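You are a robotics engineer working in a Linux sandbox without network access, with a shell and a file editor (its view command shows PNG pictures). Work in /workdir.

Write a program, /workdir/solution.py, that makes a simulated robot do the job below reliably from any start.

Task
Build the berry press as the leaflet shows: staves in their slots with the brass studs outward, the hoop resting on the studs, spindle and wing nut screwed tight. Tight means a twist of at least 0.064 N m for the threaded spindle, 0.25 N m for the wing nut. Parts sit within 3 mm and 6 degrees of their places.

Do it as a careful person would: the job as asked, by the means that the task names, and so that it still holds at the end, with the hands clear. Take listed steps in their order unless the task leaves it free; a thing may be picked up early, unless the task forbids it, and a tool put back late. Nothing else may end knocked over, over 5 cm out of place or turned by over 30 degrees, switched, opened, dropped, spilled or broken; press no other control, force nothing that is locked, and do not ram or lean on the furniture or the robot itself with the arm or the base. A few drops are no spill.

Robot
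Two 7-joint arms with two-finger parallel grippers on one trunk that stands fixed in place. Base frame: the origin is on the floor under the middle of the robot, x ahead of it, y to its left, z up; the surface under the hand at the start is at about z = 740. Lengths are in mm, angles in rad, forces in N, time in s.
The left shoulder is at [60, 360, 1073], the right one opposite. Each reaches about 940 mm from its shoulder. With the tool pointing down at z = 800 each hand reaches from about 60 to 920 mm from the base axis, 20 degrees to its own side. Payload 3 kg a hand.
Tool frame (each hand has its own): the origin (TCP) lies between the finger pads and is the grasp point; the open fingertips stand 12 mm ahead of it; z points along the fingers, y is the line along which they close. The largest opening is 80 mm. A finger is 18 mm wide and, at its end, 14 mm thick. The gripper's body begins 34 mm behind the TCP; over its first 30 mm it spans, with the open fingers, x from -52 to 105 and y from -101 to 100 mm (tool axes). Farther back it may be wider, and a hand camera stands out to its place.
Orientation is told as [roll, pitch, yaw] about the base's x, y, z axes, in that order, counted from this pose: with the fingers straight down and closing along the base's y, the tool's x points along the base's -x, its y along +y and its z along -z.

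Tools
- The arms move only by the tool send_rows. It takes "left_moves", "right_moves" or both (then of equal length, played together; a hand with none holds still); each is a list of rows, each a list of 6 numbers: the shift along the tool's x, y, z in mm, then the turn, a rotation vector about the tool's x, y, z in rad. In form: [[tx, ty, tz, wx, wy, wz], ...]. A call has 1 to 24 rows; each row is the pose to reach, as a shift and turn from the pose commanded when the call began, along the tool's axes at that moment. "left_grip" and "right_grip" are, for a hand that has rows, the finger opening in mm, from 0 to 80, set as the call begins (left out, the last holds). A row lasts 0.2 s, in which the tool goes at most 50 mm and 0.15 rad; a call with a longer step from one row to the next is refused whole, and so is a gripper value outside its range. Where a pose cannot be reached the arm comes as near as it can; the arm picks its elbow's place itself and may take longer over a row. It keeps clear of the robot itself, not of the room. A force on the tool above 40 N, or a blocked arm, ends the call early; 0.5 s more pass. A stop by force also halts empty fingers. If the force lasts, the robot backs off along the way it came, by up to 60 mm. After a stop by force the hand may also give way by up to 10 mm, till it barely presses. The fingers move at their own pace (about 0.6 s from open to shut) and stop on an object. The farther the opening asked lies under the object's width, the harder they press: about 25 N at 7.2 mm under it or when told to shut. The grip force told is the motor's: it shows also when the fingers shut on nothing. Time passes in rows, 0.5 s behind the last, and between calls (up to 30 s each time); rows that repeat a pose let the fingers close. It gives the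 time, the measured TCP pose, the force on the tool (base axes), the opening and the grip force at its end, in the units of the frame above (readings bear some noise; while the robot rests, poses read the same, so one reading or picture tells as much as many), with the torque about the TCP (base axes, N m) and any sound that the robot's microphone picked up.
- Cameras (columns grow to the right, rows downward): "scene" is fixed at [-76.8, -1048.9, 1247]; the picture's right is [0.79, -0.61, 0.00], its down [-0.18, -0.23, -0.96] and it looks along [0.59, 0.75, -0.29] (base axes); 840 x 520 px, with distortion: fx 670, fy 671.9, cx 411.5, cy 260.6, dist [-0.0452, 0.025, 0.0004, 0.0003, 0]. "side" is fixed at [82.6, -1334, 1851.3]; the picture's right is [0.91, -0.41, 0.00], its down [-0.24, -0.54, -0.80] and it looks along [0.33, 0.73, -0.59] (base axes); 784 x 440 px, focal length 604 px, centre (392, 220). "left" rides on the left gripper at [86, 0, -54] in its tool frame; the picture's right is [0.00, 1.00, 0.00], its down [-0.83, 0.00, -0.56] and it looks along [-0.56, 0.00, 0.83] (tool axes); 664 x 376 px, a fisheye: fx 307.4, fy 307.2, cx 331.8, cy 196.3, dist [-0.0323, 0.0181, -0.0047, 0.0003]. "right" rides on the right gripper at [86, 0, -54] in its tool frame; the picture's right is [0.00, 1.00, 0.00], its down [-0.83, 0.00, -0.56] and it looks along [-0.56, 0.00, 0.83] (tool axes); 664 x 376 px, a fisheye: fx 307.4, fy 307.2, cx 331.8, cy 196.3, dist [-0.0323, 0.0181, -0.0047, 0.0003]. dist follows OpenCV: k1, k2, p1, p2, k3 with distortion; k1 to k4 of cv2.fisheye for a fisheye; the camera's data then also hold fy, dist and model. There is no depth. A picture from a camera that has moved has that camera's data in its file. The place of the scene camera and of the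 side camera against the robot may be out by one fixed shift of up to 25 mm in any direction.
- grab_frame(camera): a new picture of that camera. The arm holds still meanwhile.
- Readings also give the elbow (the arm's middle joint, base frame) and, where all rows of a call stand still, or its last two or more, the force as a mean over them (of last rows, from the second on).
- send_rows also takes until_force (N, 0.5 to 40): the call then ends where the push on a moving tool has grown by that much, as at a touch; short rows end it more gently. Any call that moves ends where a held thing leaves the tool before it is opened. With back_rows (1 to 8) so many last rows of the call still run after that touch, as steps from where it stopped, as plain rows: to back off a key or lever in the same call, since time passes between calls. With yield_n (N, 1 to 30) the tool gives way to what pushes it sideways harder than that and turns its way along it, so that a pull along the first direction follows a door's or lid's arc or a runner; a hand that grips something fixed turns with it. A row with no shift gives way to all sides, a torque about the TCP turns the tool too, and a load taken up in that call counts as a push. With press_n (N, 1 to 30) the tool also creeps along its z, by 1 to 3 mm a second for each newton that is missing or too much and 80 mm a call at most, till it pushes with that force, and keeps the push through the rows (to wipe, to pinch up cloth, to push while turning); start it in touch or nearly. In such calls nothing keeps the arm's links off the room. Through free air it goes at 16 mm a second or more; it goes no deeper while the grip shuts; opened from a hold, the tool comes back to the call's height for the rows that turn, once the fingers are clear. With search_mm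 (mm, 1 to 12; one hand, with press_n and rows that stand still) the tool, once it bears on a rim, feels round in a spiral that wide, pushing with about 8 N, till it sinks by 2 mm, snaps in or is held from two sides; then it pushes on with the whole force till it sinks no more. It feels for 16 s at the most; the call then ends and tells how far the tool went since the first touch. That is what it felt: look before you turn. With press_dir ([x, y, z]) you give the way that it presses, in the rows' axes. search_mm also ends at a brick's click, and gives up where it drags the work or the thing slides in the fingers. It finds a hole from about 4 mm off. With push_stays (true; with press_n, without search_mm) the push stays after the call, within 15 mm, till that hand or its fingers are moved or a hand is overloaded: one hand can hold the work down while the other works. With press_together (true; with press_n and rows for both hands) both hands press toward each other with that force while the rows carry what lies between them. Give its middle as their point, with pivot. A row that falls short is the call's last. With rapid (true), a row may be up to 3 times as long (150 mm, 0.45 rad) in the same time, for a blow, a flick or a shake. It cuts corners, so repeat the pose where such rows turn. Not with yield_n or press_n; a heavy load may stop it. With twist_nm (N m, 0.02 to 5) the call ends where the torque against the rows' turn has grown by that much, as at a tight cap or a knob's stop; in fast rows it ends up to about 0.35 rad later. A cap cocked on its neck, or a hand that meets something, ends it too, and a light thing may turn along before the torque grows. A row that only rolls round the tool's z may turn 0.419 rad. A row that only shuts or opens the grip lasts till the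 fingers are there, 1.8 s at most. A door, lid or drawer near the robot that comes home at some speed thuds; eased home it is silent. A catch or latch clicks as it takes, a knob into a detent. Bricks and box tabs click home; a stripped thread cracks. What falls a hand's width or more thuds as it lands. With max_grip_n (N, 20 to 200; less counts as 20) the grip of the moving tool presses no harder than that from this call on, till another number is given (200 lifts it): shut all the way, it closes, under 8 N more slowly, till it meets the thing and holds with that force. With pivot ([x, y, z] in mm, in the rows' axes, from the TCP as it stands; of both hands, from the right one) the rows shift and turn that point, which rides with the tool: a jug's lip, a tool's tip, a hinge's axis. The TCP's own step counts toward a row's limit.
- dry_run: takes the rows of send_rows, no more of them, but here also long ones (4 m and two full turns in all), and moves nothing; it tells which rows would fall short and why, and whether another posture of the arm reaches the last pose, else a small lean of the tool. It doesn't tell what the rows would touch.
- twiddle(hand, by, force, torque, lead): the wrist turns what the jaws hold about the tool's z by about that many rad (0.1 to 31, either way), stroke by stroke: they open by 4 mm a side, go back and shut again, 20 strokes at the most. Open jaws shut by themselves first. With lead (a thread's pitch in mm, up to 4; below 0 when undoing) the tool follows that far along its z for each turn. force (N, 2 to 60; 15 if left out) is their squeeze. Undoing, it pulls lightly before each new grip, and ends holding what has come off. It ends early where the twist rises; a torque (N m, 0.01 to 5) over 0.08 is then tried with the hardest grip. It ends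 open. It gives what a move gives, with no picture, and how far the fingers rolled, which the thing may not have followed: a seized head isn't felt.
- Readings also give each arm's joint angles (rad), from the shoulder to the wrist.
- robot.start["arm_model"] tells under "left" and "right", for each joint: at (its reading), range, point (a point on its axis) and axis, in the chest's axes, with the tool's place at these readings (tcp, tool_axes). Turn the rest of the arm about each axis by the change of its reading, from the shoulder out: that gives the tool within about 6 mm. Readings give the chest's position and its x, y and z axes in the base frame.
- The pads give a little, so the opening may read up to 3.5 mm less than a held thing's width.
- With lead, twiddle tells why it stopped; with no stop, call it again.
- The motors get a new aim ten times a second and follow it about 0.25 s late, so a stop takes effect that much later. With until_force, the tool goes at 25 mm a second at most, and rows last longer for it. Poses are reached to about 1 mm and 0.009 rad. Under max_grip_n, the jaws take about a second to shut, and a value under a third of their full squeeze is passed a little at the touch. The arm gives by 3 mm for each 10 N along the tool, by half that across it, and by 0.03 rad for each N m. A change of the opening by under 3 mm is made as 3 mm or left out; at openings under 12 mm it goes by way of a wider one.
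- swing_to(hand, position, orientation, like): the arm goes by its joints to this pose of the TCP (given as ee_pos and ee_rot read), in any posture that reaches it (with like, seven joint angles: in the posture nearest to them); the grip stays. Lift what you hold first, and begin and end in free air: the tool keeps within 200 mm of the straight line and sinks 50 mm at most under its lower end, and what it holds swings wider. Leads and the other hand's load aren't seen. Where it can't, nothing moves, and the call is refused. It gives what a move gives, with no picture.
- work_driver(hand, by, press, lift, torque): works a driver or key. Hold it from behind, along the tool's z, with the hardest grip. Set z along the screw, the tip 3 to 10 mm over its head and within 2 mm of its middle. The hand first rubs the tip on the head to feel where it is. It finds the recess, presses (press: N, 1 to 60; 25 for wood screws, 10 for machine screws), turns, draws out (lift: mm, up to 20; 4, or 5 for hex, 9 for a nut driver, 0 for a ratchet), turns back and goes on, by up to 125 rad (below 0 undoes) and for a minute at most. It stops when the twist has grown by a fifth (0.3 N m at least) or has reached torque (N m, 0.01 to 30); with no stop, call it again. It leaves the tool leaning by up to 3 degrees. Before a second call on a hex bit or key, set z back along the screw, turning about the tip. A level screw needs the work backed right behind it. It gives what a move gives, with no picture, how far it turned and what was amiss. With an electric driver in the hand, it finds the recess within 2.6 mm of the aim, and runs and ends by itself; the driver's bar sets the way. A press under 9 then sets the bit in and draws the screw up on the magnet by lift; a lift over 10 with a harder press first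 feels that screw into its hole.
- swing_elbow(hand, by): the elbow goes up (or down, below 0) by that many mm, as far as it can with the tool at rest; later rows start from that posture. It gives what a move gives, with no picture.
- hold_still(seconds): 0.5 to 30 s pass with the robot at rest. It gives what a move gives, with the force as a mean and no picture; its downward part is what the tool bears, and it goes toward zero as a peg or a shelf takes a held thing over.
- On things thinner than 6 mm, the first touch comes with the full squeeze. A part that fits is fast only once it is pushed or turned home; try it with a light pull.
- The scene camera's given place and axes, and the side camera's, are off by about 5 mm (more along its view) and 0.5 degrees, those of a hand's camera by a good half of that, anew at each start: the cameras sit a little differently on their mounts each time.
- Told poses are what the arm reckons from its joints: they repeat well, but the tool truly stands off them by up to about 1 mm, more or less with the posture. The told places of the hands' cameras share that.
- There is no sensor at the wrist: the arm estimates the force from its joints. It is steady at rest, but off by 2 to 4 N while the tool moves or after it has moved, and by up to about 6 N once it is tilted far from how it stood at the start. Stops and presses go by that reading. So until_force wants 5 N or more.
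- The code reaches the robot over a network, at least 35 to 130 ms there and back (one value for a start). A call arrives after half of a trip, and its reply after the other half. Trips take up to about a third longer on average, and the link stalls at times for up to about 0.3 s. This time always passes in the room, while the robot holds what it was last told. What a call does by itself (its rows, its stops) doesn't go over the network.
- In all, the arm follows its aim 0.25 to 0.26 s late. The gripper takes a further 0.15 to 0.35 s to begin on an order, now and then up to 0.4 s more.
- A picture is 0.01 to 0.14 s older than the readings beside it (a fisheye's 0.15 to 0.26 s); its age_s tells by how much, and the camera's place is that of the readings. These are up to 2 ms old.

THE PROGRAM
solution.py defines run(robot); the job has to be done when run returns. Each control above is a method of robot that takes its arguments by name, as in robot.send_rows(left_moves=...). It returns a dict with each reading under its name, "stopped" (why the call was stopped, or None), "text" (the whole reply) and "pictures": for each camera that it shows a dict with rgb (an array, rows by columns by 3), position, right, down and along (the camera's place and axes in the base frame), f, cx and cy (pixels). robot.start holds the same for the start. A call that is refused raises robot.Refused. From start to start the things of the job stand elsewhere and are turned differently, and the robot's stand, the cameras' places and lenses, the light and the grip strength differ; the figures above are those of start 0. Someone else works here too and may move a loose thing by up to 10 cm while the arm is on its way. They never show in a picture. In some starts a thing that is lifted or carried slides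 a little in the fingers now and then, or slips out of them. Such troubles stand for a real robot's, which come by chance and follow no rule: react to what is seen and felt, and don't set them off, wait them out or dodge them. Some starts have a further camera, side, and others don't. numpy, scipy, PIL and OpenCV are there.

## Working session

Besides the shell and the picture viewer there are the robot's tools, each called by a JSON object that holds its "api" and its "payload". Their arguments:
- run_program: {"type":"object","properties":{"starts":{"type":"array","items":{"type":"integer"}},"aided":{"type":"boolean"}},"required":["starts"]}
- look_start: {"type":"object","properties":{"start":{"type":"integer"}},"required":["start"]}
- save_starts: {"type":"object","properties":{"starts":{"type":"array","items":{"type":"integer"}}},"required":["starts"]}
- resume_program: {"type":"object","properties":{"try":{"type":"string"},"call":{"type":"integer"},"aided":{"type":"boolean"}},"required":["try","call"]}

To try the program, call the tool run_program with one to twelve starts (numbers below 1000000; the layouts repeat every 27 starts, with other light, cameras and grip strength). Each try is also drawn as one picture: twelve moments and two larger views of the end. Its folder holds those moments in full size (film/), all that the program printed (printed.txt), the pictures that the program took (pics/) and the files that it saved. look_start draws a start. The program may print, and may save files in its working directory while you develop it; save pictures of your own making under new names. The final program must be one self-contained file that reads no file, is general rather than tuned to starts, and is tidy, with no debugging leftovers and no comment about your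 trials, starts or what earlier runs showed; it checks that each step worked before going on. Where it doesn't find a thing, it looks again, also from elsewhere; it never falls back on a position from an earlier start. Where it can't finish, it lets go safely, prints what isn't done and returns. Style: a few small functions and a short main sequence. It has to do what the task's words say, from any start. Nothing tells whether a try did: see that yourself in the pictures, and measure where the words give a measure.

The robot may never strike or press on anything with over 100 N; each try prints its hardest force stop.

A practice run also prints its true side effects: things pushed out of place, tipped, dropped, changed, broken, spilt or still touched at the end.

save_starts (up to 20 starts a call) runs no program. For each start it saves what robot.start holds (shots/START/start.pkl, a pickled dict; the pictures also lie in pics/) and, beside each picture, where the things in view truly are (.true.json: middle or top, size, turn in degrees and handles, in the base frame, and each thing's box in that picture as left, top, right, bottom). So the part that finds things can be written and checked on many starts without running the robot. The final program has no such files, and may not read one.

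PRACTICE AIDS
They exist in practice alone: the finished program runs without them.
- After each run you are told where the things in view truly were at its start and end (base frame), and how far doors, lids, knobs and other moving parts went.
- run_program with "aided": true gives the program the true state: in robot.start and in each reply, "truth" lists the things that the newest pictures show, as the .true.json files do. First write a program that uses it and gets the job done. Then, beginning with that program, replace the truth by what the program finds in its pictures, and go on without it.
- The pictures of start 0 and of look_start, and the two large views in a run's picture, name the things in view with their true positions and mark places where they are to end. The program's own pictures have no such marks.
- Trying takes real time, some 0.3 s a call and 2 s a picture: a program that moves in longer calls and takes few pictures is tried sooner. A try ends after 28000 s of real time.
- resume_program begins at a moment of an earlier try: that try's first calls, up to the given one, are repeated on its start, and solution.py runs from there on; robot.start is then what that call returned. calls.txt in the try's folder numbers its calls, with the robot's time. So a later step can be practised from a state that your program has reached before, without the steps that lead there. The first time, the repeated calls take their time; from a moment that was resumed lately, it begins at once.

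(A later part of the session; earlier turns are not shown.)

View /workdir/v/a.png

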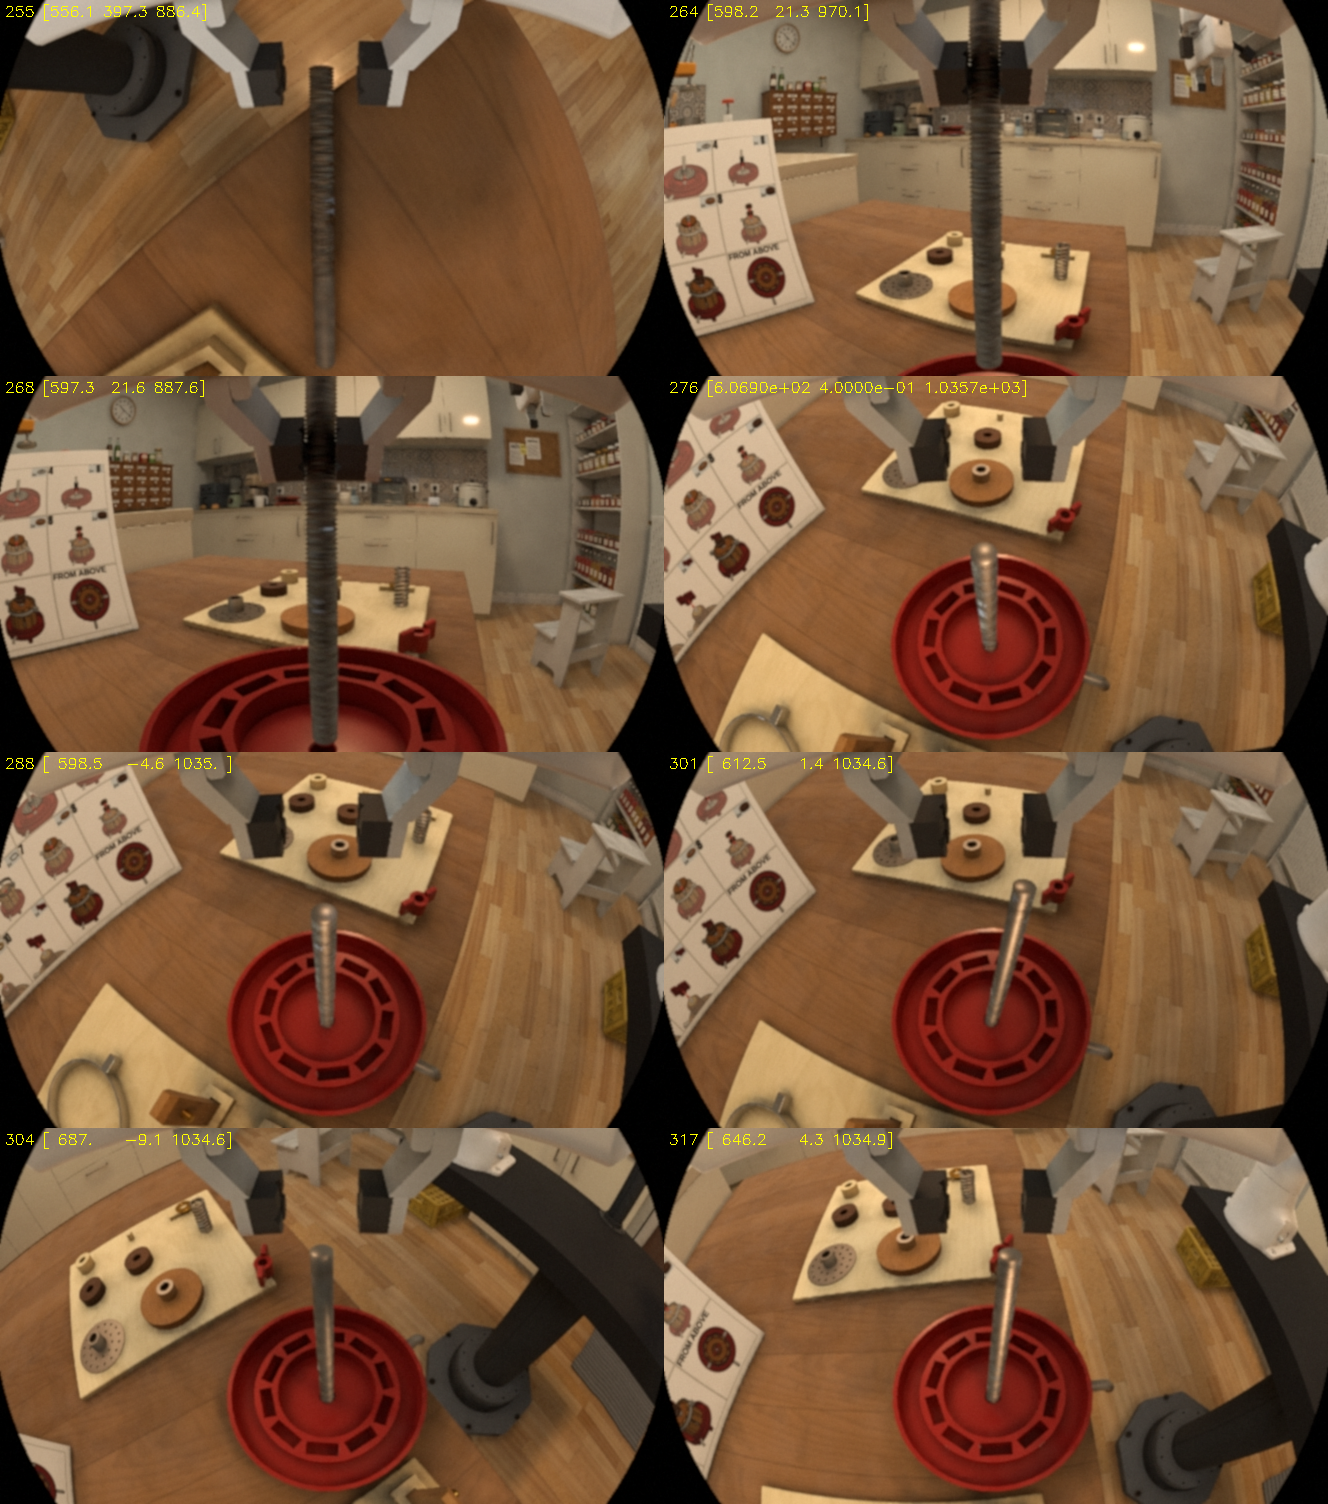

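```bash
cd /workdir && ls && wc -l src/*.py && cat src/g_work.py
```

```text
ALL.pkl
G.pkl
GT34.pkl
K.pkl
base.py
build.sh
collect.py
dev.py
drop.py
e1.py
e2.py
e3.py
e4.py
e5.py
e6.py
e7.py
ends.py
eng0.py
final_049.py
force.py
force2.py
fv.py
gt.py
hooks.py
lg.sh
mont.py
old
pic.py
pics
probes.py
refit.py
res.sh
resume.py
runs
shots
show.py
sm.py
solution.py
springs.pkl
src
src_035
src_040
src_043
src_045
src_047
src_049
start0
stavegt.pkl
sub.py
summ.py
t1.py
t10.py
t100.py
t11.py
t12.py
t13.py
t14.py
t2.py
t20.py
t21.py
t22.py
t23.py
t24.py
t25.py
t26.py
t26s.py
t26v.py
t27.py
t28.py
t29.py
t3.py
t30.py
t31.py
t32.py
t33.py
t34.py
t35.py
t36.py
t37.py
t4.py
t40.py
t41.py
t42.py
t43.py
t44.py
t45.py
t46.py
t47.py
t48.py
t49.py
t5.py
t50.py
t51.py
t52.py
t53.py
t54.py
t55.py
t56.py
t57.py
t58.py
t59.py
t6.py
t60.py
t61.py
t62.py
t63.py
t64.py
t65.py
t66.py
t67.py
t68.py
t69.py
t7.py
t70.py
t71.py
t72.py
t73.py
t74.py
t75.py
t76.py
t77.py
t78.py
t79.py
t8.py
t80.py
t81.py
t82.py
t83.py
t84.py
t85.py
t86.py
t87.py
t88.py
t89.py
t9.py
t90.py
t91.py
t92.py
t93.py
t94.py
t95.py
t96.py
t97.py
t98.py
t99.py
v
vis0.py
zoom.py
  167 src/a_geometry.py
  143 src/b_things.py
  193 src/c_vision.py
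  114 src/d_hand.py
  360 src/e_scene.py
  161 src/f_plan.py
  343 src/g_work.py
 1481 total
# ---------------------------------------------------------------- taking and fitting

Seat = collections.namedtuple("Seat", "place entry")
SINK = 4


def take(scene, things, goals):
    """Grips one of the things in a way that suits one of the goals. Gives the plan, or None if no grip suits."""
    for _ in range(8):
        plan = best_plan(scene, things, goals)
        if plan is None:
            return None
        _, hand, thing, grip, _ = plan
        opening, expected = grip.width + PLAY, thing.place @ grip.tool
        scene.go(hand, expected @ HOVER, grip=opening)
        view = hand.look()
        if not scene.follow(view, thing):
            thing.misses.append(expected)
            scene.find_again(thing, thing.place)
            continue
        if grip.cost < MAKESHIFT:
            thing.place = way_round([view], thing.kind, Sighting(0, 0, thing.place)).place
        tool = thing.place @ grip.tool
        if differ(expected, tool, 10, 0.25) or hand.strain(tool) + grasping(scene, hand, thing, grip) == np.inf:
            continue
        tool = shift(z=max(0, 1 - floor_gap(scene, tool, opening))) @ tool
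        hand.move(tool @ shift(z=-25)) or hand.move(tool, pace=4, until_force=10)
        if not differ(hand.tool, tool, 3, 0.05):
            x, _, z, _, pitch, _ = as_row(inv(hand.tool) @ thing.place @ grip.tool)
            hand.set_fingers(0)
            if hand.holds(grip.width):
                hand.load = Load(thing, pose((x, 0, z), (0, pitch, 0)) @ inv(grip.tool), grip.width, thing.place)
                return plan
            hand.set_fingers(opening)
        thing.misses.append(tool)
        hand.move(tool @ HOVER)
    return None


def check_hold(scene, hand):
    """Sees how the load sits between the fingers now: as before, slid down a little, or shifted and tipped."""
    view, (thing, hold, _, _) = hand.look().behind(scene.besides(hand.load.thing)), hand.load
    shape, place, axes = thing.kind.shape, view.tool @ hold, view.tool @ turn(x=PI / 2)
    if thing.kind is not SPRING and len(view.visible(shape, inv(view.camera) @ place)) >= 12:
        tries = [view.settle(shape, [place], 0, (0.4, 0.7, 0.3, 0.005, 0.005, 0.01), axes),
                 view.settle(shape, [shift(z=-z) @ place for z in range(2, 16)], 0, (0.5, 1, 0.3, 0.005, 0.005, 0.015), axes),
                 view.settle(shape, [view.tool @ turn(y=angle) @ hold for angle in np.arange(-0.6, 0.61, 0.03)], 12,
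                             (2, 2, 0.3, 0.005, 0.005, 0.05), axes)]
        place = tries[np.argmax([seen.agreement - doubt for seen, doubt in zip(tries, (0, 0.06, 0.14))])].place
    if thing.kind is SPINDLE and not view.at(view.field, place[:3, 3]):  # with its end out of the picture, no slide can be told
        place = place @ shift(z=(inv(place) @ view.tool - inv(hold))[2, 3])
    thing.place, hand.load = place, hand.load._replace(hold=inv(view.tool) @ place)
    return view


def release(hand):
    """Opens the fingers. Tells whether the load was still between them."""
    (thing, hold, width, _), hand.load = hand.load, None
    held, thing.place = hand.holds(width), hand.tool @ hold
    hand.set_fingers(width + PLAY)
    return held


def recover(scene, thing, origin):
    """Seeks a thing that has slipped out: under where it was last held, and where it came from."""
    below = scene.flat(thing.kind, thing.place)
    scene.find_again(thing, *([below, origin] if norm((below - origin)[:2, 3]) > 50 else [origin]))
    scene.check_near(origin)


def set_down(scene, hand, place):
    """Puts the load gently at a free place. A stave is let go leaning a little to its stud, or it would rock and fall that way."""
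    thing, _, width, origin = hand.load
    tool_at = lambda height: shift(z=height) @ place @ turn(y=0.018 * (thing.kind is STAVE)) @ inv(hand.load.hold)
    scene.go(hand, tool_at(40))
    if hand.holds(width):
        check_hold(scene, hand)
        hand.move(tool_at(40))
        hand.move(tool_at(12), until_force=8) or hand.move(tool_at(-1), pace=2, until_force=6)
    held = release(hand)
    hand.move(hand.aim @ HOVER)
    if not held:
        recover(scene, thing, origin)


def put_aside(scene, hand):
    """Gets rid of a load that was not fitted: back where it came from, but a stave onto a free spot."""
    thing, hold, width, origin = hand.load
    stands = itertools.chain.from_iterable(free_stands(scene, thing, STILL) if thing.kind is STAVE else ())
    easy = lambda tool: hand.strain(tool) < 3 and crowding(scene, hand, tool, width + PLAY, thing) < 1
    set_down(scene, hand, next((stand for stand in stands if easy(stand @ inv(hold))), origin))


def shove(scene, thing):
    """Draws a thing that no grip can take to where one can, with the shut fingertips pressed on it. Tells whether there was a way."""
    for way, (hand, tool) in itertools.product(slides(scene, thing), touches(scene, thing)):
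        path = hand.path(tool, pose(way) @ tool, 20)
        if all(hand.strain(at) < np.inf for at in path) and all(crowding(scene, hand, at, 0, thing) < np.inf for at in path):
            scene.go(hand, shift(z=40) @ tool, grip=0)
            hand.move(shift(z=-6) @ tool, pace=4, until_force=6)
            hand.move(pose(way) @ hand.aim, pace=6, press_n=7, press_dir=(-hand.aim[2, :3]).tolist())
            hand.move(shift(z=50) @ hand.aim)
            hand.aim = hand.tool
            scene.find_again(thing, pose(way) @ thing.place, thing.place)
            return True
    return False


def fetch(scene, things, goals):
    """Takes one of the things for one of the goals, first any that is in the press. If no grip serves both, it is moved elsewhere first."""
    looked_again = False
    for _ in range(9):
        choice = [thing for thing in known(things) if scene.in_press(thing.kind, thing.place)] or known(things)
        if plan := take(scene, choice, goals):
            return plan
        choice = sorted(known(choice), key=lambda thing: abs(thing.place[2, 2]))
        if any(plan := take(scene, [thing], stopovers(scene, thing, goals)) for thing in choice):
            set_down(scene, plan.hand, plan.goal)
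        elif not (looked_again and any(shove(scene, thing) for thing in known(choice))):
            for thing in known(choice):
                scene.find_again(thing, thing.place)
            scene.find(things)
            looked_again = True
    raise Stuck(f"no hand can get at the {things[0].kind.name}")


def lowest(scene, hand, tool_at, height):
    """How near to its place the hand can bring its load before it would touch the press."""
    free = lambda height: room(scene, hand, tool_at(height), hand.load.width + PLAY, hand.load.thing)
    while height > 0:
        step = min(height, max(0.5, free(height) - 1.5))
        if free(height - step) < 1.5:
            break
        height -= step
    return height


def probe(hand, start, travel):
    """Feels its way down from start. Tells whether the load got in, rather than bearing on a rim."""
    hand.steer(start, hand.load.hold[:3, 3])
    top, first = hand.aim, min(travel, 18)
    hand.move(shift(z=-first) @ top, pace=2, until_force=8)
    if start[2, 3] - hand.tool[2, 3] < first - 2:
        return False
    if travel > first:
        hand.move(shift(z=-travel) @ top, until_force=8)
    return True


def lower(scene, hand, goal, seat):
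    """Sets the load on its guide and takes it down as far as the hand can follow. Tells whether the hand may open."""
    thing, _, width, _ = hand.load
    twin = inv(scene.pan.place @ shift(z=seat.entry - SINK) @ seat.place) @ goal
    tool_at = lambda height: scene.pan.place @ shift(z=height) @ seat.place @ twin @ inv(hand.load.hold)
    scene.go(hand, scene.route(hand, hand.aim, tool_at(0), hand.load)[1])
    offsets = [(0, 0), (-1, 0), (1, 0), (0, 0), (-2, 0), (2, 0), (0, -1), (0, 1), (-3, 0), (3, 0)]
    blocked = 0
    for _ in range(16):
        if not hand.holds(width):
            return True
        view = check_hold(scene, hand)
        if not offsets or blocked > 2 or scene.sees_pan(view) and not scene.follow(view, scene.pan):
            return False
        near = tool_at(seat.entry + 9)
        if differ(view.tool, near, 6, 0.08):
            above = at_height(near, max(near[2, 3], hand.aim[2, 3]))
            blocked += bool(hand.move(above, above) or hand.move(near, until_force=8))
            continue
        aside = pose(np.dot(offsets.pop(0), [unit(np.cross(near[:3, 1], [0, 0, 1])), near[:3, 1]]))
        if probe(hand, aside @ tool_at(seat.entry + 4), seat.entry + 4 - lowest(scene, hand, tool_at, max(0, seat.entry - SINK))):
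            if thing.kind is not STAVE or not hand.holds(width):
                return True
            check_hold(scene, hand)
            if norm((thing.place - scene.pan.place @ seat.place)[:2, 3]) < 4.5:
                return True
        hand.move(at_height(hand.aim, near[2, 3]))
    return False


def inspect(scene, hand, thing, seat):
    """Looks at the press from above. Tells whether the thing sits in its place, and if so notes that."""
    for yaw in (0, 0.9 if hand.wound < 0 else -0.9):
        tool = pose((scene.pan.place @ seat.place)[:3, 3]) @ turn(z=swing_and_yaw(hand.aim)[1] + yaw) @ DOWN
        tool = at_height(tool, scene.pan.place[2, 3] + 240)
        hand.move(at_height(hand.aim, max(tool[2, 3], hand.aim[2, 3])), tool)
        view = hand.look()
        scene.follow(view, scene.pan)
        targets = [scene.pan.place @ seat.place @ twist for twist in spun(48 if thing.kind is NUT else 1, span=PI)]
        seen = view.behind(scene.besides(thing)).settle(thing.kind.shape, targets, 0, (0.7, 0.7, 1.5, 0.02, 0.02, 0.04))
        seen = way_round([view], thing.kind, seen)
        target = min(targets, key=lambda place: norm(place - seen.place))
        if seen.agreement > (0.54 if thing.kind is STAVE else 0.46) and not differ(target, seen.place, 3, 0.09):
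            thing.place = target
            return True
    return False


def fit_part(scene, things, seat):
    """Takes one of the things and puts it in its place in the press."""
    for _ in range(7):
        goal = scene.pan.place @ shift(z=seat.entry - SINK) @ seat.place
        _, hand, thing, _, goal = fetch(scene, things, [goal @ twin for twin in things[0].kind.twins])
        origin = thing.place
        if not lower(scene, hand, goal, seat):
            put_aside(scene, hand)
            scene.find_pan(scene.pan.place[:3, 3])
            draw_pan_near(scene)
            continue
        held = release(hand)
        if norm((thing.place - goal)[:2, 3]) < 30 and inspect(scene, hand, thing, seat):
            scene.fitted.append(thing)
            return thing
        scene.find_again(thing, thing.place) if held else recover(scene, thing, origin)
    raise Stuck(f"the {things[0].kind.name} does not stay in its place")


def draw_pan_near(scene):
    """Slides the pan by its rim to where both hands can work on it."""
    for _ in range(3):
        goal = work_place(scene)
        if goal is None or not (plan := take(scene, [scene.pan], [goal])):
            return
        hand, hold = plan.hand, plan.hand.load.hold
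        hand.move(pose((goal - scene.pan.place)[:3, 3] * (1, 1, 0)) @ hand.aim, pace=12)
        scene.note(scene.pan, hand.tool @ hold)
        hand.load = None
        hand.set_fingers(plan.grip.width + PLAY)
        scene.find_pan(scene.pan.place[:3, 3])


# ---------------------------------------------------------------- screwing

LEAD = 1.75
SPINDLE_TWIST, NUT_TWIST = 0.1, 0.45


def straddle(scene, thing):
    """Puts open fingers round a thing that stands on its thread."""
    options = [(hand, thing.place @ grip.tool, grip) for hand in scene.hands for grip in thing.kind.grips if grip.cost == 0]
    hand, tool, grip = min(options, key=lambda option: option[0].strain(option[1]) + norm(option[0].aim - option[1]) / 100)
    scene.go(hand, tool @ shift(z=-30), grip=grip.width + PLAY)
    hand.steer(tool @ shift(z=-22), np.zeros(3))
    hand.move(hand.aim @ shift(z=22), until_force=10)
    return hand, grip


def twirl(hand, grip):
    """Screws in the round spindle. Tells whether it got tight."""
    for _ in range(4):
        stopped = hand.read(hand.robot.twiddle(hand=hand.side, by=31, force=30, lead=LEAD, torque=SPINDLE_TWIST))["stopped"]
        hand.aim = hand.tool
        if stopped:
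            return "torque asked for" in stopped
    return False


def half_turns(hand, grip):
    """Screws down the wing nut by its wing tips, half a turn at a time. Tells whether it got tight."""
    for _ in range(18):
        hand.set_fingers(0)
        if not hand.holds(grip.width):
            return False
        if stopped := hand.send(rolled(hand.aim, hand.wound + 1.4, 0.3), twist_nm=NUT_TWIST):
            return "torque" in stopped
        lower_down = hand.aim @ shift(z=LEAD / 2)
        hand.send([lower_down] * 4 + rolled(lower_down, -PI, 0.4), grip=grip.width + PLAY)
    return False


def screw(scene, thing, turning, seat):
    """Turns a thing that stands on its thread till it is tight and all the way down."""
    for _ in range(3):
        hand, grip = straddle(scene, thing)
        tight = turning(hand, grip)
        hand.set_fingers(grip.width + PLAY)
        thing.place = hand.tool @ inv(grip.tool)
        if inspect(scene, hand, thing, seat) and tight:
            return
    raise Stuck(f"the {thing.kind.name} is not screwed tight")


# ---------------------------------------------------------------- the job

TOP = 190.5


def on_spindle(height):
    return Seat(shift(z=height), TOP - height)


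STEPS = [(SPINDLE, Seat(shift(z=29.3), 4.1)), (STRAINER, on_spindle(33.4)), (SPRING, on_spindle(55.4)),
         *[(STAVE, Seat(slot, 18.2)) for slot in SLOTS[::2] + SLOTS[1::2]], (HOOP, Seat(shift(z=113), 21)), (PLATE, on_spindle(111.4)),
         (SPACER, on_spindle(141.4)), (SPACER, on_spindle(157.4)), (WASHER, on_spindle(173.4)), (NUT, on_spindle(TOP - 2.5))]


def survey(scene):
    """Finds the boards, the pan and all the parts. Gives each camera's picture of its own fingers."""
    for hand in scene.hands:
        hand.move(at_height(hand.aim, hand.home[2, 3]), hand.home, grip=80)
    pads_seen = [scene.measure_mount(hand) for hand in scene.hands]
    for hand in scene.hands:
        scene.find_bench(hand)
        hand.move(hand.home)
    scene.add(SPINDLE, scene.bench @ SOCKET)
    for place in RACK:
        scene.add(STAVE, scene.bench @ place)
    scene.find_pan(moved(scene.bench, np.array([80, 0, 0])))
    scene.find([scene.add(kind) for kind in (PLATE, STRAINER, SPACER, SPACER, WASHER, NUT, SPRING, HOOP)])
    return pads_seen


def prepare(scene):
    """Finds everything, draws the pan within reach and sets the cameras by it."""
    for hand, own_pads in zip(scene.hands, survey(scene)):
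        for _ in range(3):
            draw_pan_near(scene)
            if scene.calibrate(hand, own_pads):
                break
            scene.find_pan(scene.pan.place[:3, 3])


def build(scene):
    """Fits the parts in the leaflet's order."""
    for kind, seat in STEPS[len(scene.fitted):]:
        thing = fit_part(scene, [thing for thing in scene.things if thing.kind is kind and thing not in scene.fitted], seat)
        if kind is SPINDLE:
            screw(scene, thing, twirl, Seat(shift(z=22.5), 0))
        if kind is NUT:
            screw(scene, thing, half_turns, on_spindle(177.4))


def run(robot):
    scene = Scene(robot)
    try:
        prepare(scene)
        build(scene)
    except (Stuck, robot.Refused) as trouble:
        left = collections.Counter(kind.name for kind, _ in STEPS[len(scene.fitted):])
        print(f"Not finished: {trouble}. Still to fit:", ", ".join(f"{count} x {name}" for name, count in left.items()) or "nothing")
    for hand in scene.hands if scene.bench is not None else ():
        if hand.load:
            put_aside(scene, hand)
        scene.park(hand)
```

```bash
cd /workdir && cat src/b_things.py src/d_hand.py
```

```text
# ---------------------------------------------------------------- the kit and the gripper

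Grip = collections.namedtuple("Grip", "tool width cost")
Kind = collections.namedtuple("Kind", "name shape rests grips twins")


def rod(radius, bottom, top, at=STILL):
    return Tube((-radius, radius), (bottom, top), at=at)


def spun(count, *places, span=2 * PI):
    return [turn(z=span * k / count) @ place for place in places or [STILL] for k in range(count)]


def grips(width, places, leans):
    """Tool poses in a thing's axes; leans maps each lean (above zero the camera rises) to its cost."""
    return [Grip(place @ turn(y=lean) @ DOWN, width, cost) for place in places for lean, cost in leans.items()]


def stretched(width, height):
    """Grips at the end of the arm's reach: well leaned, and a little short of the thing's middle."""
    return grips(width, spun(24, shift(6, 0, height)), {0.8: 6, 0.95: 7})


def flip(length):
    return shift(z=length) @ turn(y=PI)


def sideways(width, length, place, leans):
    """Grips that take a thing lying on its side, from either side and near either end."""
    return grips(width, [end @ side @ place for end in (STILL, flip(length)) for side in spun(2)], leans)


def wing_tips(offset, leans):
    """Grips that take the wing nut where it lies on its side."""
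    return grips(56, spun(2, *[turn(z=PI / 2 + roll) @ shift(offset, 0, 16) for roll in (0, -0.16, 0.16, -0.32, 0.32)]), leans)


def lying(height, middle, tip=turn(y=PI / 2)):
    return shift(z=height) @ tip @ shift(z=-middle)


def both_sides(opening):
    return [np.diag([1, side, 1, 1]) @ shift(y=opening / 2) for side in (1, -1)]


@functools.cache
def fingers(opening):
    blocks = ((-9, 9), (0, 14), (-7, 11)), ((-10, 10), (5, 18), (-16, -6)), ((-11, 11), (5, 27), (-40, -16))
    return Shape(blunt=[Box(*spans, at=side) for spans in blocks for side in both_sides(opening)])


@functools.cache
def gripper(opening):
    return Shape(blunt=[*fingers(opening).solids, Box((-22, 22), (-103, 103), (-60, -34)), Box((-32, 32), (-103, 103), (-105, -60)),
                        Box((-52, -22), (-22, 22), (-84, -44)), Box((72, 112), (-16, 16), (-85, -45)),
                        Box((30, 75), (-8, 8), (-105, -68)), rod(48, -260, -105)])


def pads(opening):
    rims = [(8.8, 2, 9.23), (8.85, 9.54, 9.23), (9.7, 9.25, -5.37)], [(7.7, 9.03, -5.6), (-6.65, 7.47, -7.25), (-6.9, 2, -7)]
    return Shape(marks=[moved(shift(y=0.27) @ side, chain(rim, 1.1)) for rim in rims for side in both_sides(opening)])


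GREY, OAK, DARK, BRASS, RED = (1, 1, 1.14, 0.08), (1.35, 1, 0.73, 0.1), (1.35, 1, 0.92, 0.12), (1.2, 1, 0.58, 0.17), (2.7, 1, 1.05, 0.2)
MAKESHIFT = 9  # a grip that costs this much serves only to move a thing about on the table
UPRIGHT = {0: 0, 0.25: 1, -0.25: 1, 0.5: 2, -0.5: 2}
ROUND = spun(16)

BOARDS = Shape(*[Box((-149, 149), (126 * s, 404 * s), (0, 10)) for s in (1, -1)], Tube((7.5, 16), (10, 34), at=shift(105, -360)),
               rod(5, 10, 24, shift(12, -365)), Box((-124, -61), (-372, -354), (10, 19.3)), step=6)
RAILS = Shape(*[Box((x - 16, x + 16), (135, 395), (10, 20)) for x in (-120, -60)], step=6)
BENCH = Shape(*BOARDS.sharp, *RAILS.sharp, step=6)
TABLE_AND_LEAFLET = Shape(blunt=[Box((-400, 400), (-700, 700), (-50, 0)),
                                 Box((0, 80), (-160, 330), (0, 300), at=shift(245) @ turn(y=0.35))])
TABLE_EDGE = -200
TABLE_FRONT = Shape(marks=[line((TABLE_EDGE, -620, 0), (TABLE_EDGE, 620, 0), 4)])
OFF_TABLE = Shape(blunt=[Box((-500, TABLE_EDGE - 28), (-700, 700), (-1, 0)), Box((235, 500), (-250, 420), (-1, 0))])
RACK = [shift(x, y, 10) @ turn(z=PI) for x in (-121, -61) for y in range(161, 370, 52)]
SOCKET = shift(105, -360, 10)

SLOTS = spun(10, turn(z=PI / 10) @ shift(51.17, 0, 34))
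SPOUT = rod(6, 0, 30, shift(86, 0, 33) @ turn(y=PI / 2 + 0.2))
PAN = Kind("pan", Shape(
    blunt=[Tube((82.2, 86), (20, 54)), Tube((41.7, 62.1), (20, 52.2)), rod(86, 20, 33.4), rod(68, 0, 20), SPOUT],
    marks=[circle(r, z, 5) for r, z in ((86, 54), (82.2, 54), (62.1, 52.2), (41.7, 52.2), (6.6, 33.4))]
    + [moved(slot, rectangle(-5.48, 5.48, 13.1, 18.2, 4)) for slot in SLOTS]),
    [STILL], grips(3, spun(24, *[shift(87.5, 0, 54) @ turn(z=s * PI / 2) for s in (1, -1)]), {0: 0}), [STILL])
SPINDLE = Kind(
    "spindle", Shape(rod(6, 3, 165), rod(4.9, 0, 168), step=1.5, colour=GREY), [STILL, *spun(40, lying(6, 84), span=PI)],
    grips(12, spun(16, shift(z=155)), UPRIGHT) + sideways(12, 168, shift(-6, 0, 128), {-1.05: 3, -0.8: 3})
    + sideways(12, 168, shift(-2, 0, 150), {-0.8: 6, -0.5: 6}) + sideways(12, 168, shift(-6, 0, 100), {-1.2: 9, -PI / 2: 9}),
    ROUND + spun(16, flip(168)))
STRAINER = Kind(
    "strainer disc", Shape(Tube((6.8, 40.7), (0, 2.7)), Tube((6.8, 10.8), (2.7, 22.1)), step=2, colour=GREY), [STILL],
    grips(22, spun(16, shift(z=18.5)), {0.8: 0, 0.65: 3, 0.3: 5, 0: 4}) + stretched(22, 20), ROUND)
SPRING = Kind(
    "spring", Shape(Tube((7.3, 11.2), (1.5, 54.5)), blunt=[Tube((8.8, 9.8), (0, 56))],
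                    texture=[circle(11.3, z, 2.5) for z in range(6, 52, 5)], step=2, colour=GREY),
    [STILL, *spun(14, lying(11.3, 28), span=PI)],
    grips(23, spun(16, shift(z=44)), {0: 0, -0.25: 1, 0.25: 2, -0.5: 2}) + stretched(23, 46)
    + [grip for z, cost in ((34, 3), (20, 5), (48, 5)) for grip in sideways(23, 56, shift(-4, 0, z), {-1.05: cost, -0.8: cost})]
    + grips(56, [shift(-4, 0, 28) @ turn(y=-PI / 2) @ turn(z=side * PI / 2) for side in (1, -1)], {0: 4, 0.8: 5}),
    ROUND + spun(16, flip(56)))
STAVE = Kind(
    "stave", Shape(Box((-5, 5), (-12.5, 12.5), (0, 94)), rod(4, 5, 13, shift(z=75) @ turn(y=PI / 2)),
                   blunt=[Box((-5, 1.5), (-10.5, 10.5), (94, 100))], marks=[rectangle(-5, 1.5, 10.5, 100, 1.5)], colour=OAK),
    spun(8, span=PI) + spun(20, lying(5, 50, turn(y=-PI / 2)), lying(10.3, 50, turn(y=PI / 2 - 0.11)),
                            *[lying(12.5, 50, turn(x=side * PI / 2)) for side in (1, -1)], span=PI),
    grips(25, [shift(2, 0, 93) @ turn(z=PI)], {-0.27: 0}) + grips(25, [shift(3, 0, 100) @ turn(z=PI)], {-0.2: 4, 0: 7})
    + sideways(25, 100, shift(-8.5, 0, 88), {-0.45: 12, -0.8: 11, -1: 12}) + sideways(25, 100, shift(-7, 0, 50), {-1.2: 14, -PI / 2: 14})
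    + sideways(25, 100, shift(-6, 0, 99), {0: 15, -0.45: 14, -0.8: 14, -1.2: 15})
    + [grip for z in (70, 90) for grip in sideways(25, 100, shift(-12.5, 0, z), {-0.8: 16, -1.2: 16, -1.9: 16})]
    + sideways(10, 100, turn(z=PI / 2) @ shift(-6, 0, 95), {0: 9, -0.35: 9, -0.7: 10, -1: 12})
    + sideways(10, 100, turn(z=PI / 2) @ shift(6, 0, 95), {0: 9, 0.35: 9, 0.7: 10})
    + sideways(10, 100, turn(z=PI / 2) @ shift(-4, 0, 50), {-1.2: 14, -PI / 2: 14}),
    [STILL])
HOOP = Kind(
    "hoop", Shape(Tube((59.8, 62), (0, 16)), *[Box((-5.4, 5.4), (62 * s, 82.8 * s), (0, 16.2)) for s in (1, -1)], step=4),
    spun(12, span=PI),
    grips(12, spun(2, shift(0, 74, 14) @ turn(z=-PI / 2)), {0: 0, -0.25: 1.5, 0.25: 1.5, 0.6: 8})
    + grips(2.5, spun(6, *[shift(60.75, 0, 14) @ turn(z=side * PI / 2) for side in (1, -1)]), {0: 6, 0.25: 7, -0.25: 7, 0.6: 8.5}),
    spun(2))
PLATE = Kind(
    "pressure plate", Shape(Tube((6.8, 44.7), (2, 14)), Tube((6.8, 12), (14, 30.1)), blunt=[Tube((6.8, 42.5), (0, 2))], step=2, colour=OAK),
    [STILL], grips(24, spun(16, shift(z=27.5)), UPRIGHT) + stretched(24, 29), ROUND)
SPACER = Kind(
    "spacer", Shape(Tube((7.9, 23), (0, 16)), step=2, colour=DARK), [STILL, *spun(10, lying(23, 8), span=PI)],
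    grips(46, spun(16, shift(z=14)), UPRIGHT) + stretched(46, 16) + sideways(46, 16, shift(-2, 0, 9), {-1.05: 3, -0.8: 3}),
    ROUND + spun(16, flip(16)))
WASHER = Kind(
    "washer", Shape(Tube((7.4, 15), (0, 4)), step=1.5, colour=BRASS), [STILL],
    grips(30, spun(16, shift(z=6)), {0: 0}) + grips(30, spun(16, shift(z=11)), {0: 3}), ROUND + spun(16, flip(4)))
NUT = Kind(
    "wing nut", Shape(Tube((6.6, 12), (0, 19.9)), *[Box((9.8 * s, 27.5 * s), (-3.3, 3.3), (5, 25)) for s in (1, -1)], step=1.5, colour=RED),
    spun(10, span=PI) + spun(20, *[lying(12, 12, turn(x=PI / 2) @ turn(z=roll)) for roll in (0, -0.32, 0.32)]),
    grips(56, spun(2, shift(z=18) @ turn(z=PI / 2)), UPRIGHT) + grips(24, spun(2, shift(z=14)), {0: 4, 0.25: 5, -0.25: 5})
    + wing_tips(-4, {-0.8: 3, -1.05: 4, -1.2: 5}) + wing_tips(4, {0.95: 4, 1.15: 4, 1.25: 5, PI / 2: 5})
    + grips(20, spun(2, *[shift(0, 0, 15) @ turn(x=PI / 2) @ shift(side * 22.5, 0, 5) @ twist for side in (1, -1) for twist in spun(2)]),
            {0: 5, 0.35: 5, -0.35: 5}),
    ROUND)


# ---------------------------------------------------------------- the hands

Load = collections.namedtuple("Load", "thing hold width origin")
Posture = collections.namedtuple("Posture", "wrist bend wound housing")


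def swing_and_yaw(tool):
    """Splits an orientation into its lean from straight down and its turn about the vertical."""
    axis = np.cross([0, 0, -1], tool[:3, 2])
    swing = unit(axis) * np.arctan2(norm(axis), -tool[2, 2])
    upright = inv(pose(turn=swing)) @ tool @ DOWN
    return swing, np.arctan2(upright[1, 0], upright[0, 0])


def at_height(tool, z):
    return shift(z=z - tool[2, 3]) @ tool


def rolled(tool, angle, step):
    """Poses that only roll the tool round its z, and then come to rest."""
    count = int(abs(angle) / step) + 1
    return [tool @ turn(z=angle * min(row / count, 1)) for row in range(1, count + 2)]


class Hand:
    REACH, FLANGE, OFFSET, BULGE, LIMB, SKEW = 715, 207, 88, 80, 385, 0.93

    def __init__(self, robot, side):
        self.robot, self.side, self.sign = robot, side, 1 if side == "left" else -1
        self.read(robot.start)
        self.aim, self.tint, self.load = self.tool, np.ones(3), None
        self.shoulder = np.add(robot.start["chest position"], robot.start["arm_model"][side]["point"][0])
        self.home = pose(self.shoulder + (340, 190 * self.sign, 0)) @ DOWN
        picture = robot.start["pictures"][side]
        axes = Rotation.from_matrix(np.transpose([picture[axis] for axis in ("right", "down", "along")]))
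        self.mount = inv(self.tool) @ pose(picture["position"], axes.as_rotvec())

    def read(self, reply):
        axes = Rotation.from_euler("xyz", reply[self.side + "_ee_rot"])
        self.tool = pose(reply[self.side + "_ee_pos"], axes.as_rotvec()) @ DOWN
        self.opening = reply[self.side + "_width"]
        self.wound = self.sign * (reply[self.side + "_joint angles"][6] + PI / 4)
        return reply

    def posture(self, tool):
        """For a pose of the tool: the wrist's place, how well it is bent, the last joint's turn from mid range, and where the forearm bulges."""
        flange = tool[:3, 3] - self.FLANGE * tool[:3, 2]
        half = (self.shoulder - flange) / 2
        elbow = half + (0, 0, np.sqrt(max(0, self.LIMB ** 2 - half @ half)))
        inward, forearm = unit(half @ tool[:3, :2]), unit(elbow) @ tool[:3, :2]
        wound = 0.96 * wrapped(np.arctan2(forearm[1], forearm[0]) + self.sign * self.SKEW)
        housing = flange + tool[:3, :2] @ (self.OFFSET * unit(forearm) + self.BULGE * unit(forearm[::-1] * (-1, 1)))
        return Posture(flange + self.OFFSET * tool[:3, :2] @ inward, forearm @ inward, wound, housing)

    def strain(self, tool):
        """What a pose of the tool costs the arm: near zero if easy, infinite if out of reach."""
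        wrist, bend, wound, _ = self.posture(tool)
        stretch = norm(wrist - self.shoulder)
        if stretch > self.REACH or bend < 0.05 or abs(wound) > 2.7 or tool[2, 2] > -0.3:
            return np.inf
        return (max(0, stretch - 670) / 22) ** 2 + (max(0, 0.5 - bend) / 0.25) ** 2 + 0.1 * wound ** 2 + (wound / 2.4) ** 6

    def path(self, start, target, pace=45):
        """Poses along the straight line, one for each row, turning the way that the wrist allows."""
        (swing, yaw), (end_swing, end_yaw) = swing_and_yaw(start), swing_and_yaw(target)
        way, spin = target[:3, 3] - start[:3, 3], wrapped(end_yaw - yaw)
        if abs(spin) > 0.3 or norm(way[:2]) > 80:
            spin += 2 * PI * np.round((self.posture(target).wound - self.wound - spin) / (2 * PI))
        count = int(max(norm(way) / pace, (abs(spin) + norm(end_swing - swing)) / 0.145)) + 1
        return [pose(start[:3, 3] + way * share, swing + (end_swing - swing) * share) @ turn(z=yaw + spin * share) @ DOWN
                for share in np.arange(1, count + 1) / count]

    def send(self, poses, grip=None, **options):
        """Runs through the poses, one row each. Tells why that was cut short, if it was."""
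        if grip is not None:
            options[self.side + "_grip"] = float(np.clip(grip, 0, 80))
        for first in range(0, len(poses), 24):
            rows = poses[first:first + 24]
            options[self.side + "_moves"] = [as_row(inv(self.aim) @ row).tolist() for row in rows]
            stopped = self.read(self.robot.send_rows(**options))["stopped"]
            lag = as_row(inv(rows[-1]) @ self.tool)
            self.aim = self.tool if stopped or norm(lag[:3]) > 2.5 or norm(lag[3:]) > 0.025 else rows[-1]
            if stopped or norm(lag[:3]) > 12:
                return stopped or "out of reach"

    def move(self, *targets, pace=45, **options):
        """Goes to the poses along straight lines, coming to rest at each corner."""
        rows = []
        for start, target in zip((self.aim, *targets), targets):
            rows += rows[-1:] + self.path(start, target, pace)
        return self.send(rows, **options)

    def steer(self, target, point):
        """Goes to a pose so exactly that a point given in the tool's axes is off by a few tenths at most."""
        self.move(target, target, pace=10)
        for gain in (1, 0.8, 0.7, 0.7, 0.7):
            miss = moved(target, point) - moved(self.tool, point)
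            if norm(miss[:2]) < 0.3:
                break
            aim = pose(gain * np.clip(miss, -2, 2)) @ self.aim
            self.send([shift(z=6) @ aim, aim, aim, aim])

    def set_fingers(self, opening):
        self.send([self.aim], grip=opening)

    def holds(self, width):
        return max(width - 4.5, 0.6) < self.opening < width + 3

    def look(self):
        self.read(self.robot.hold_still(seconds=0.5))
        picture = self.robot.grab_frame(camera=self.side)["pictures"][self.side]
        return View(picture, self.tool, self.opening, self.mount, self.tint)
```

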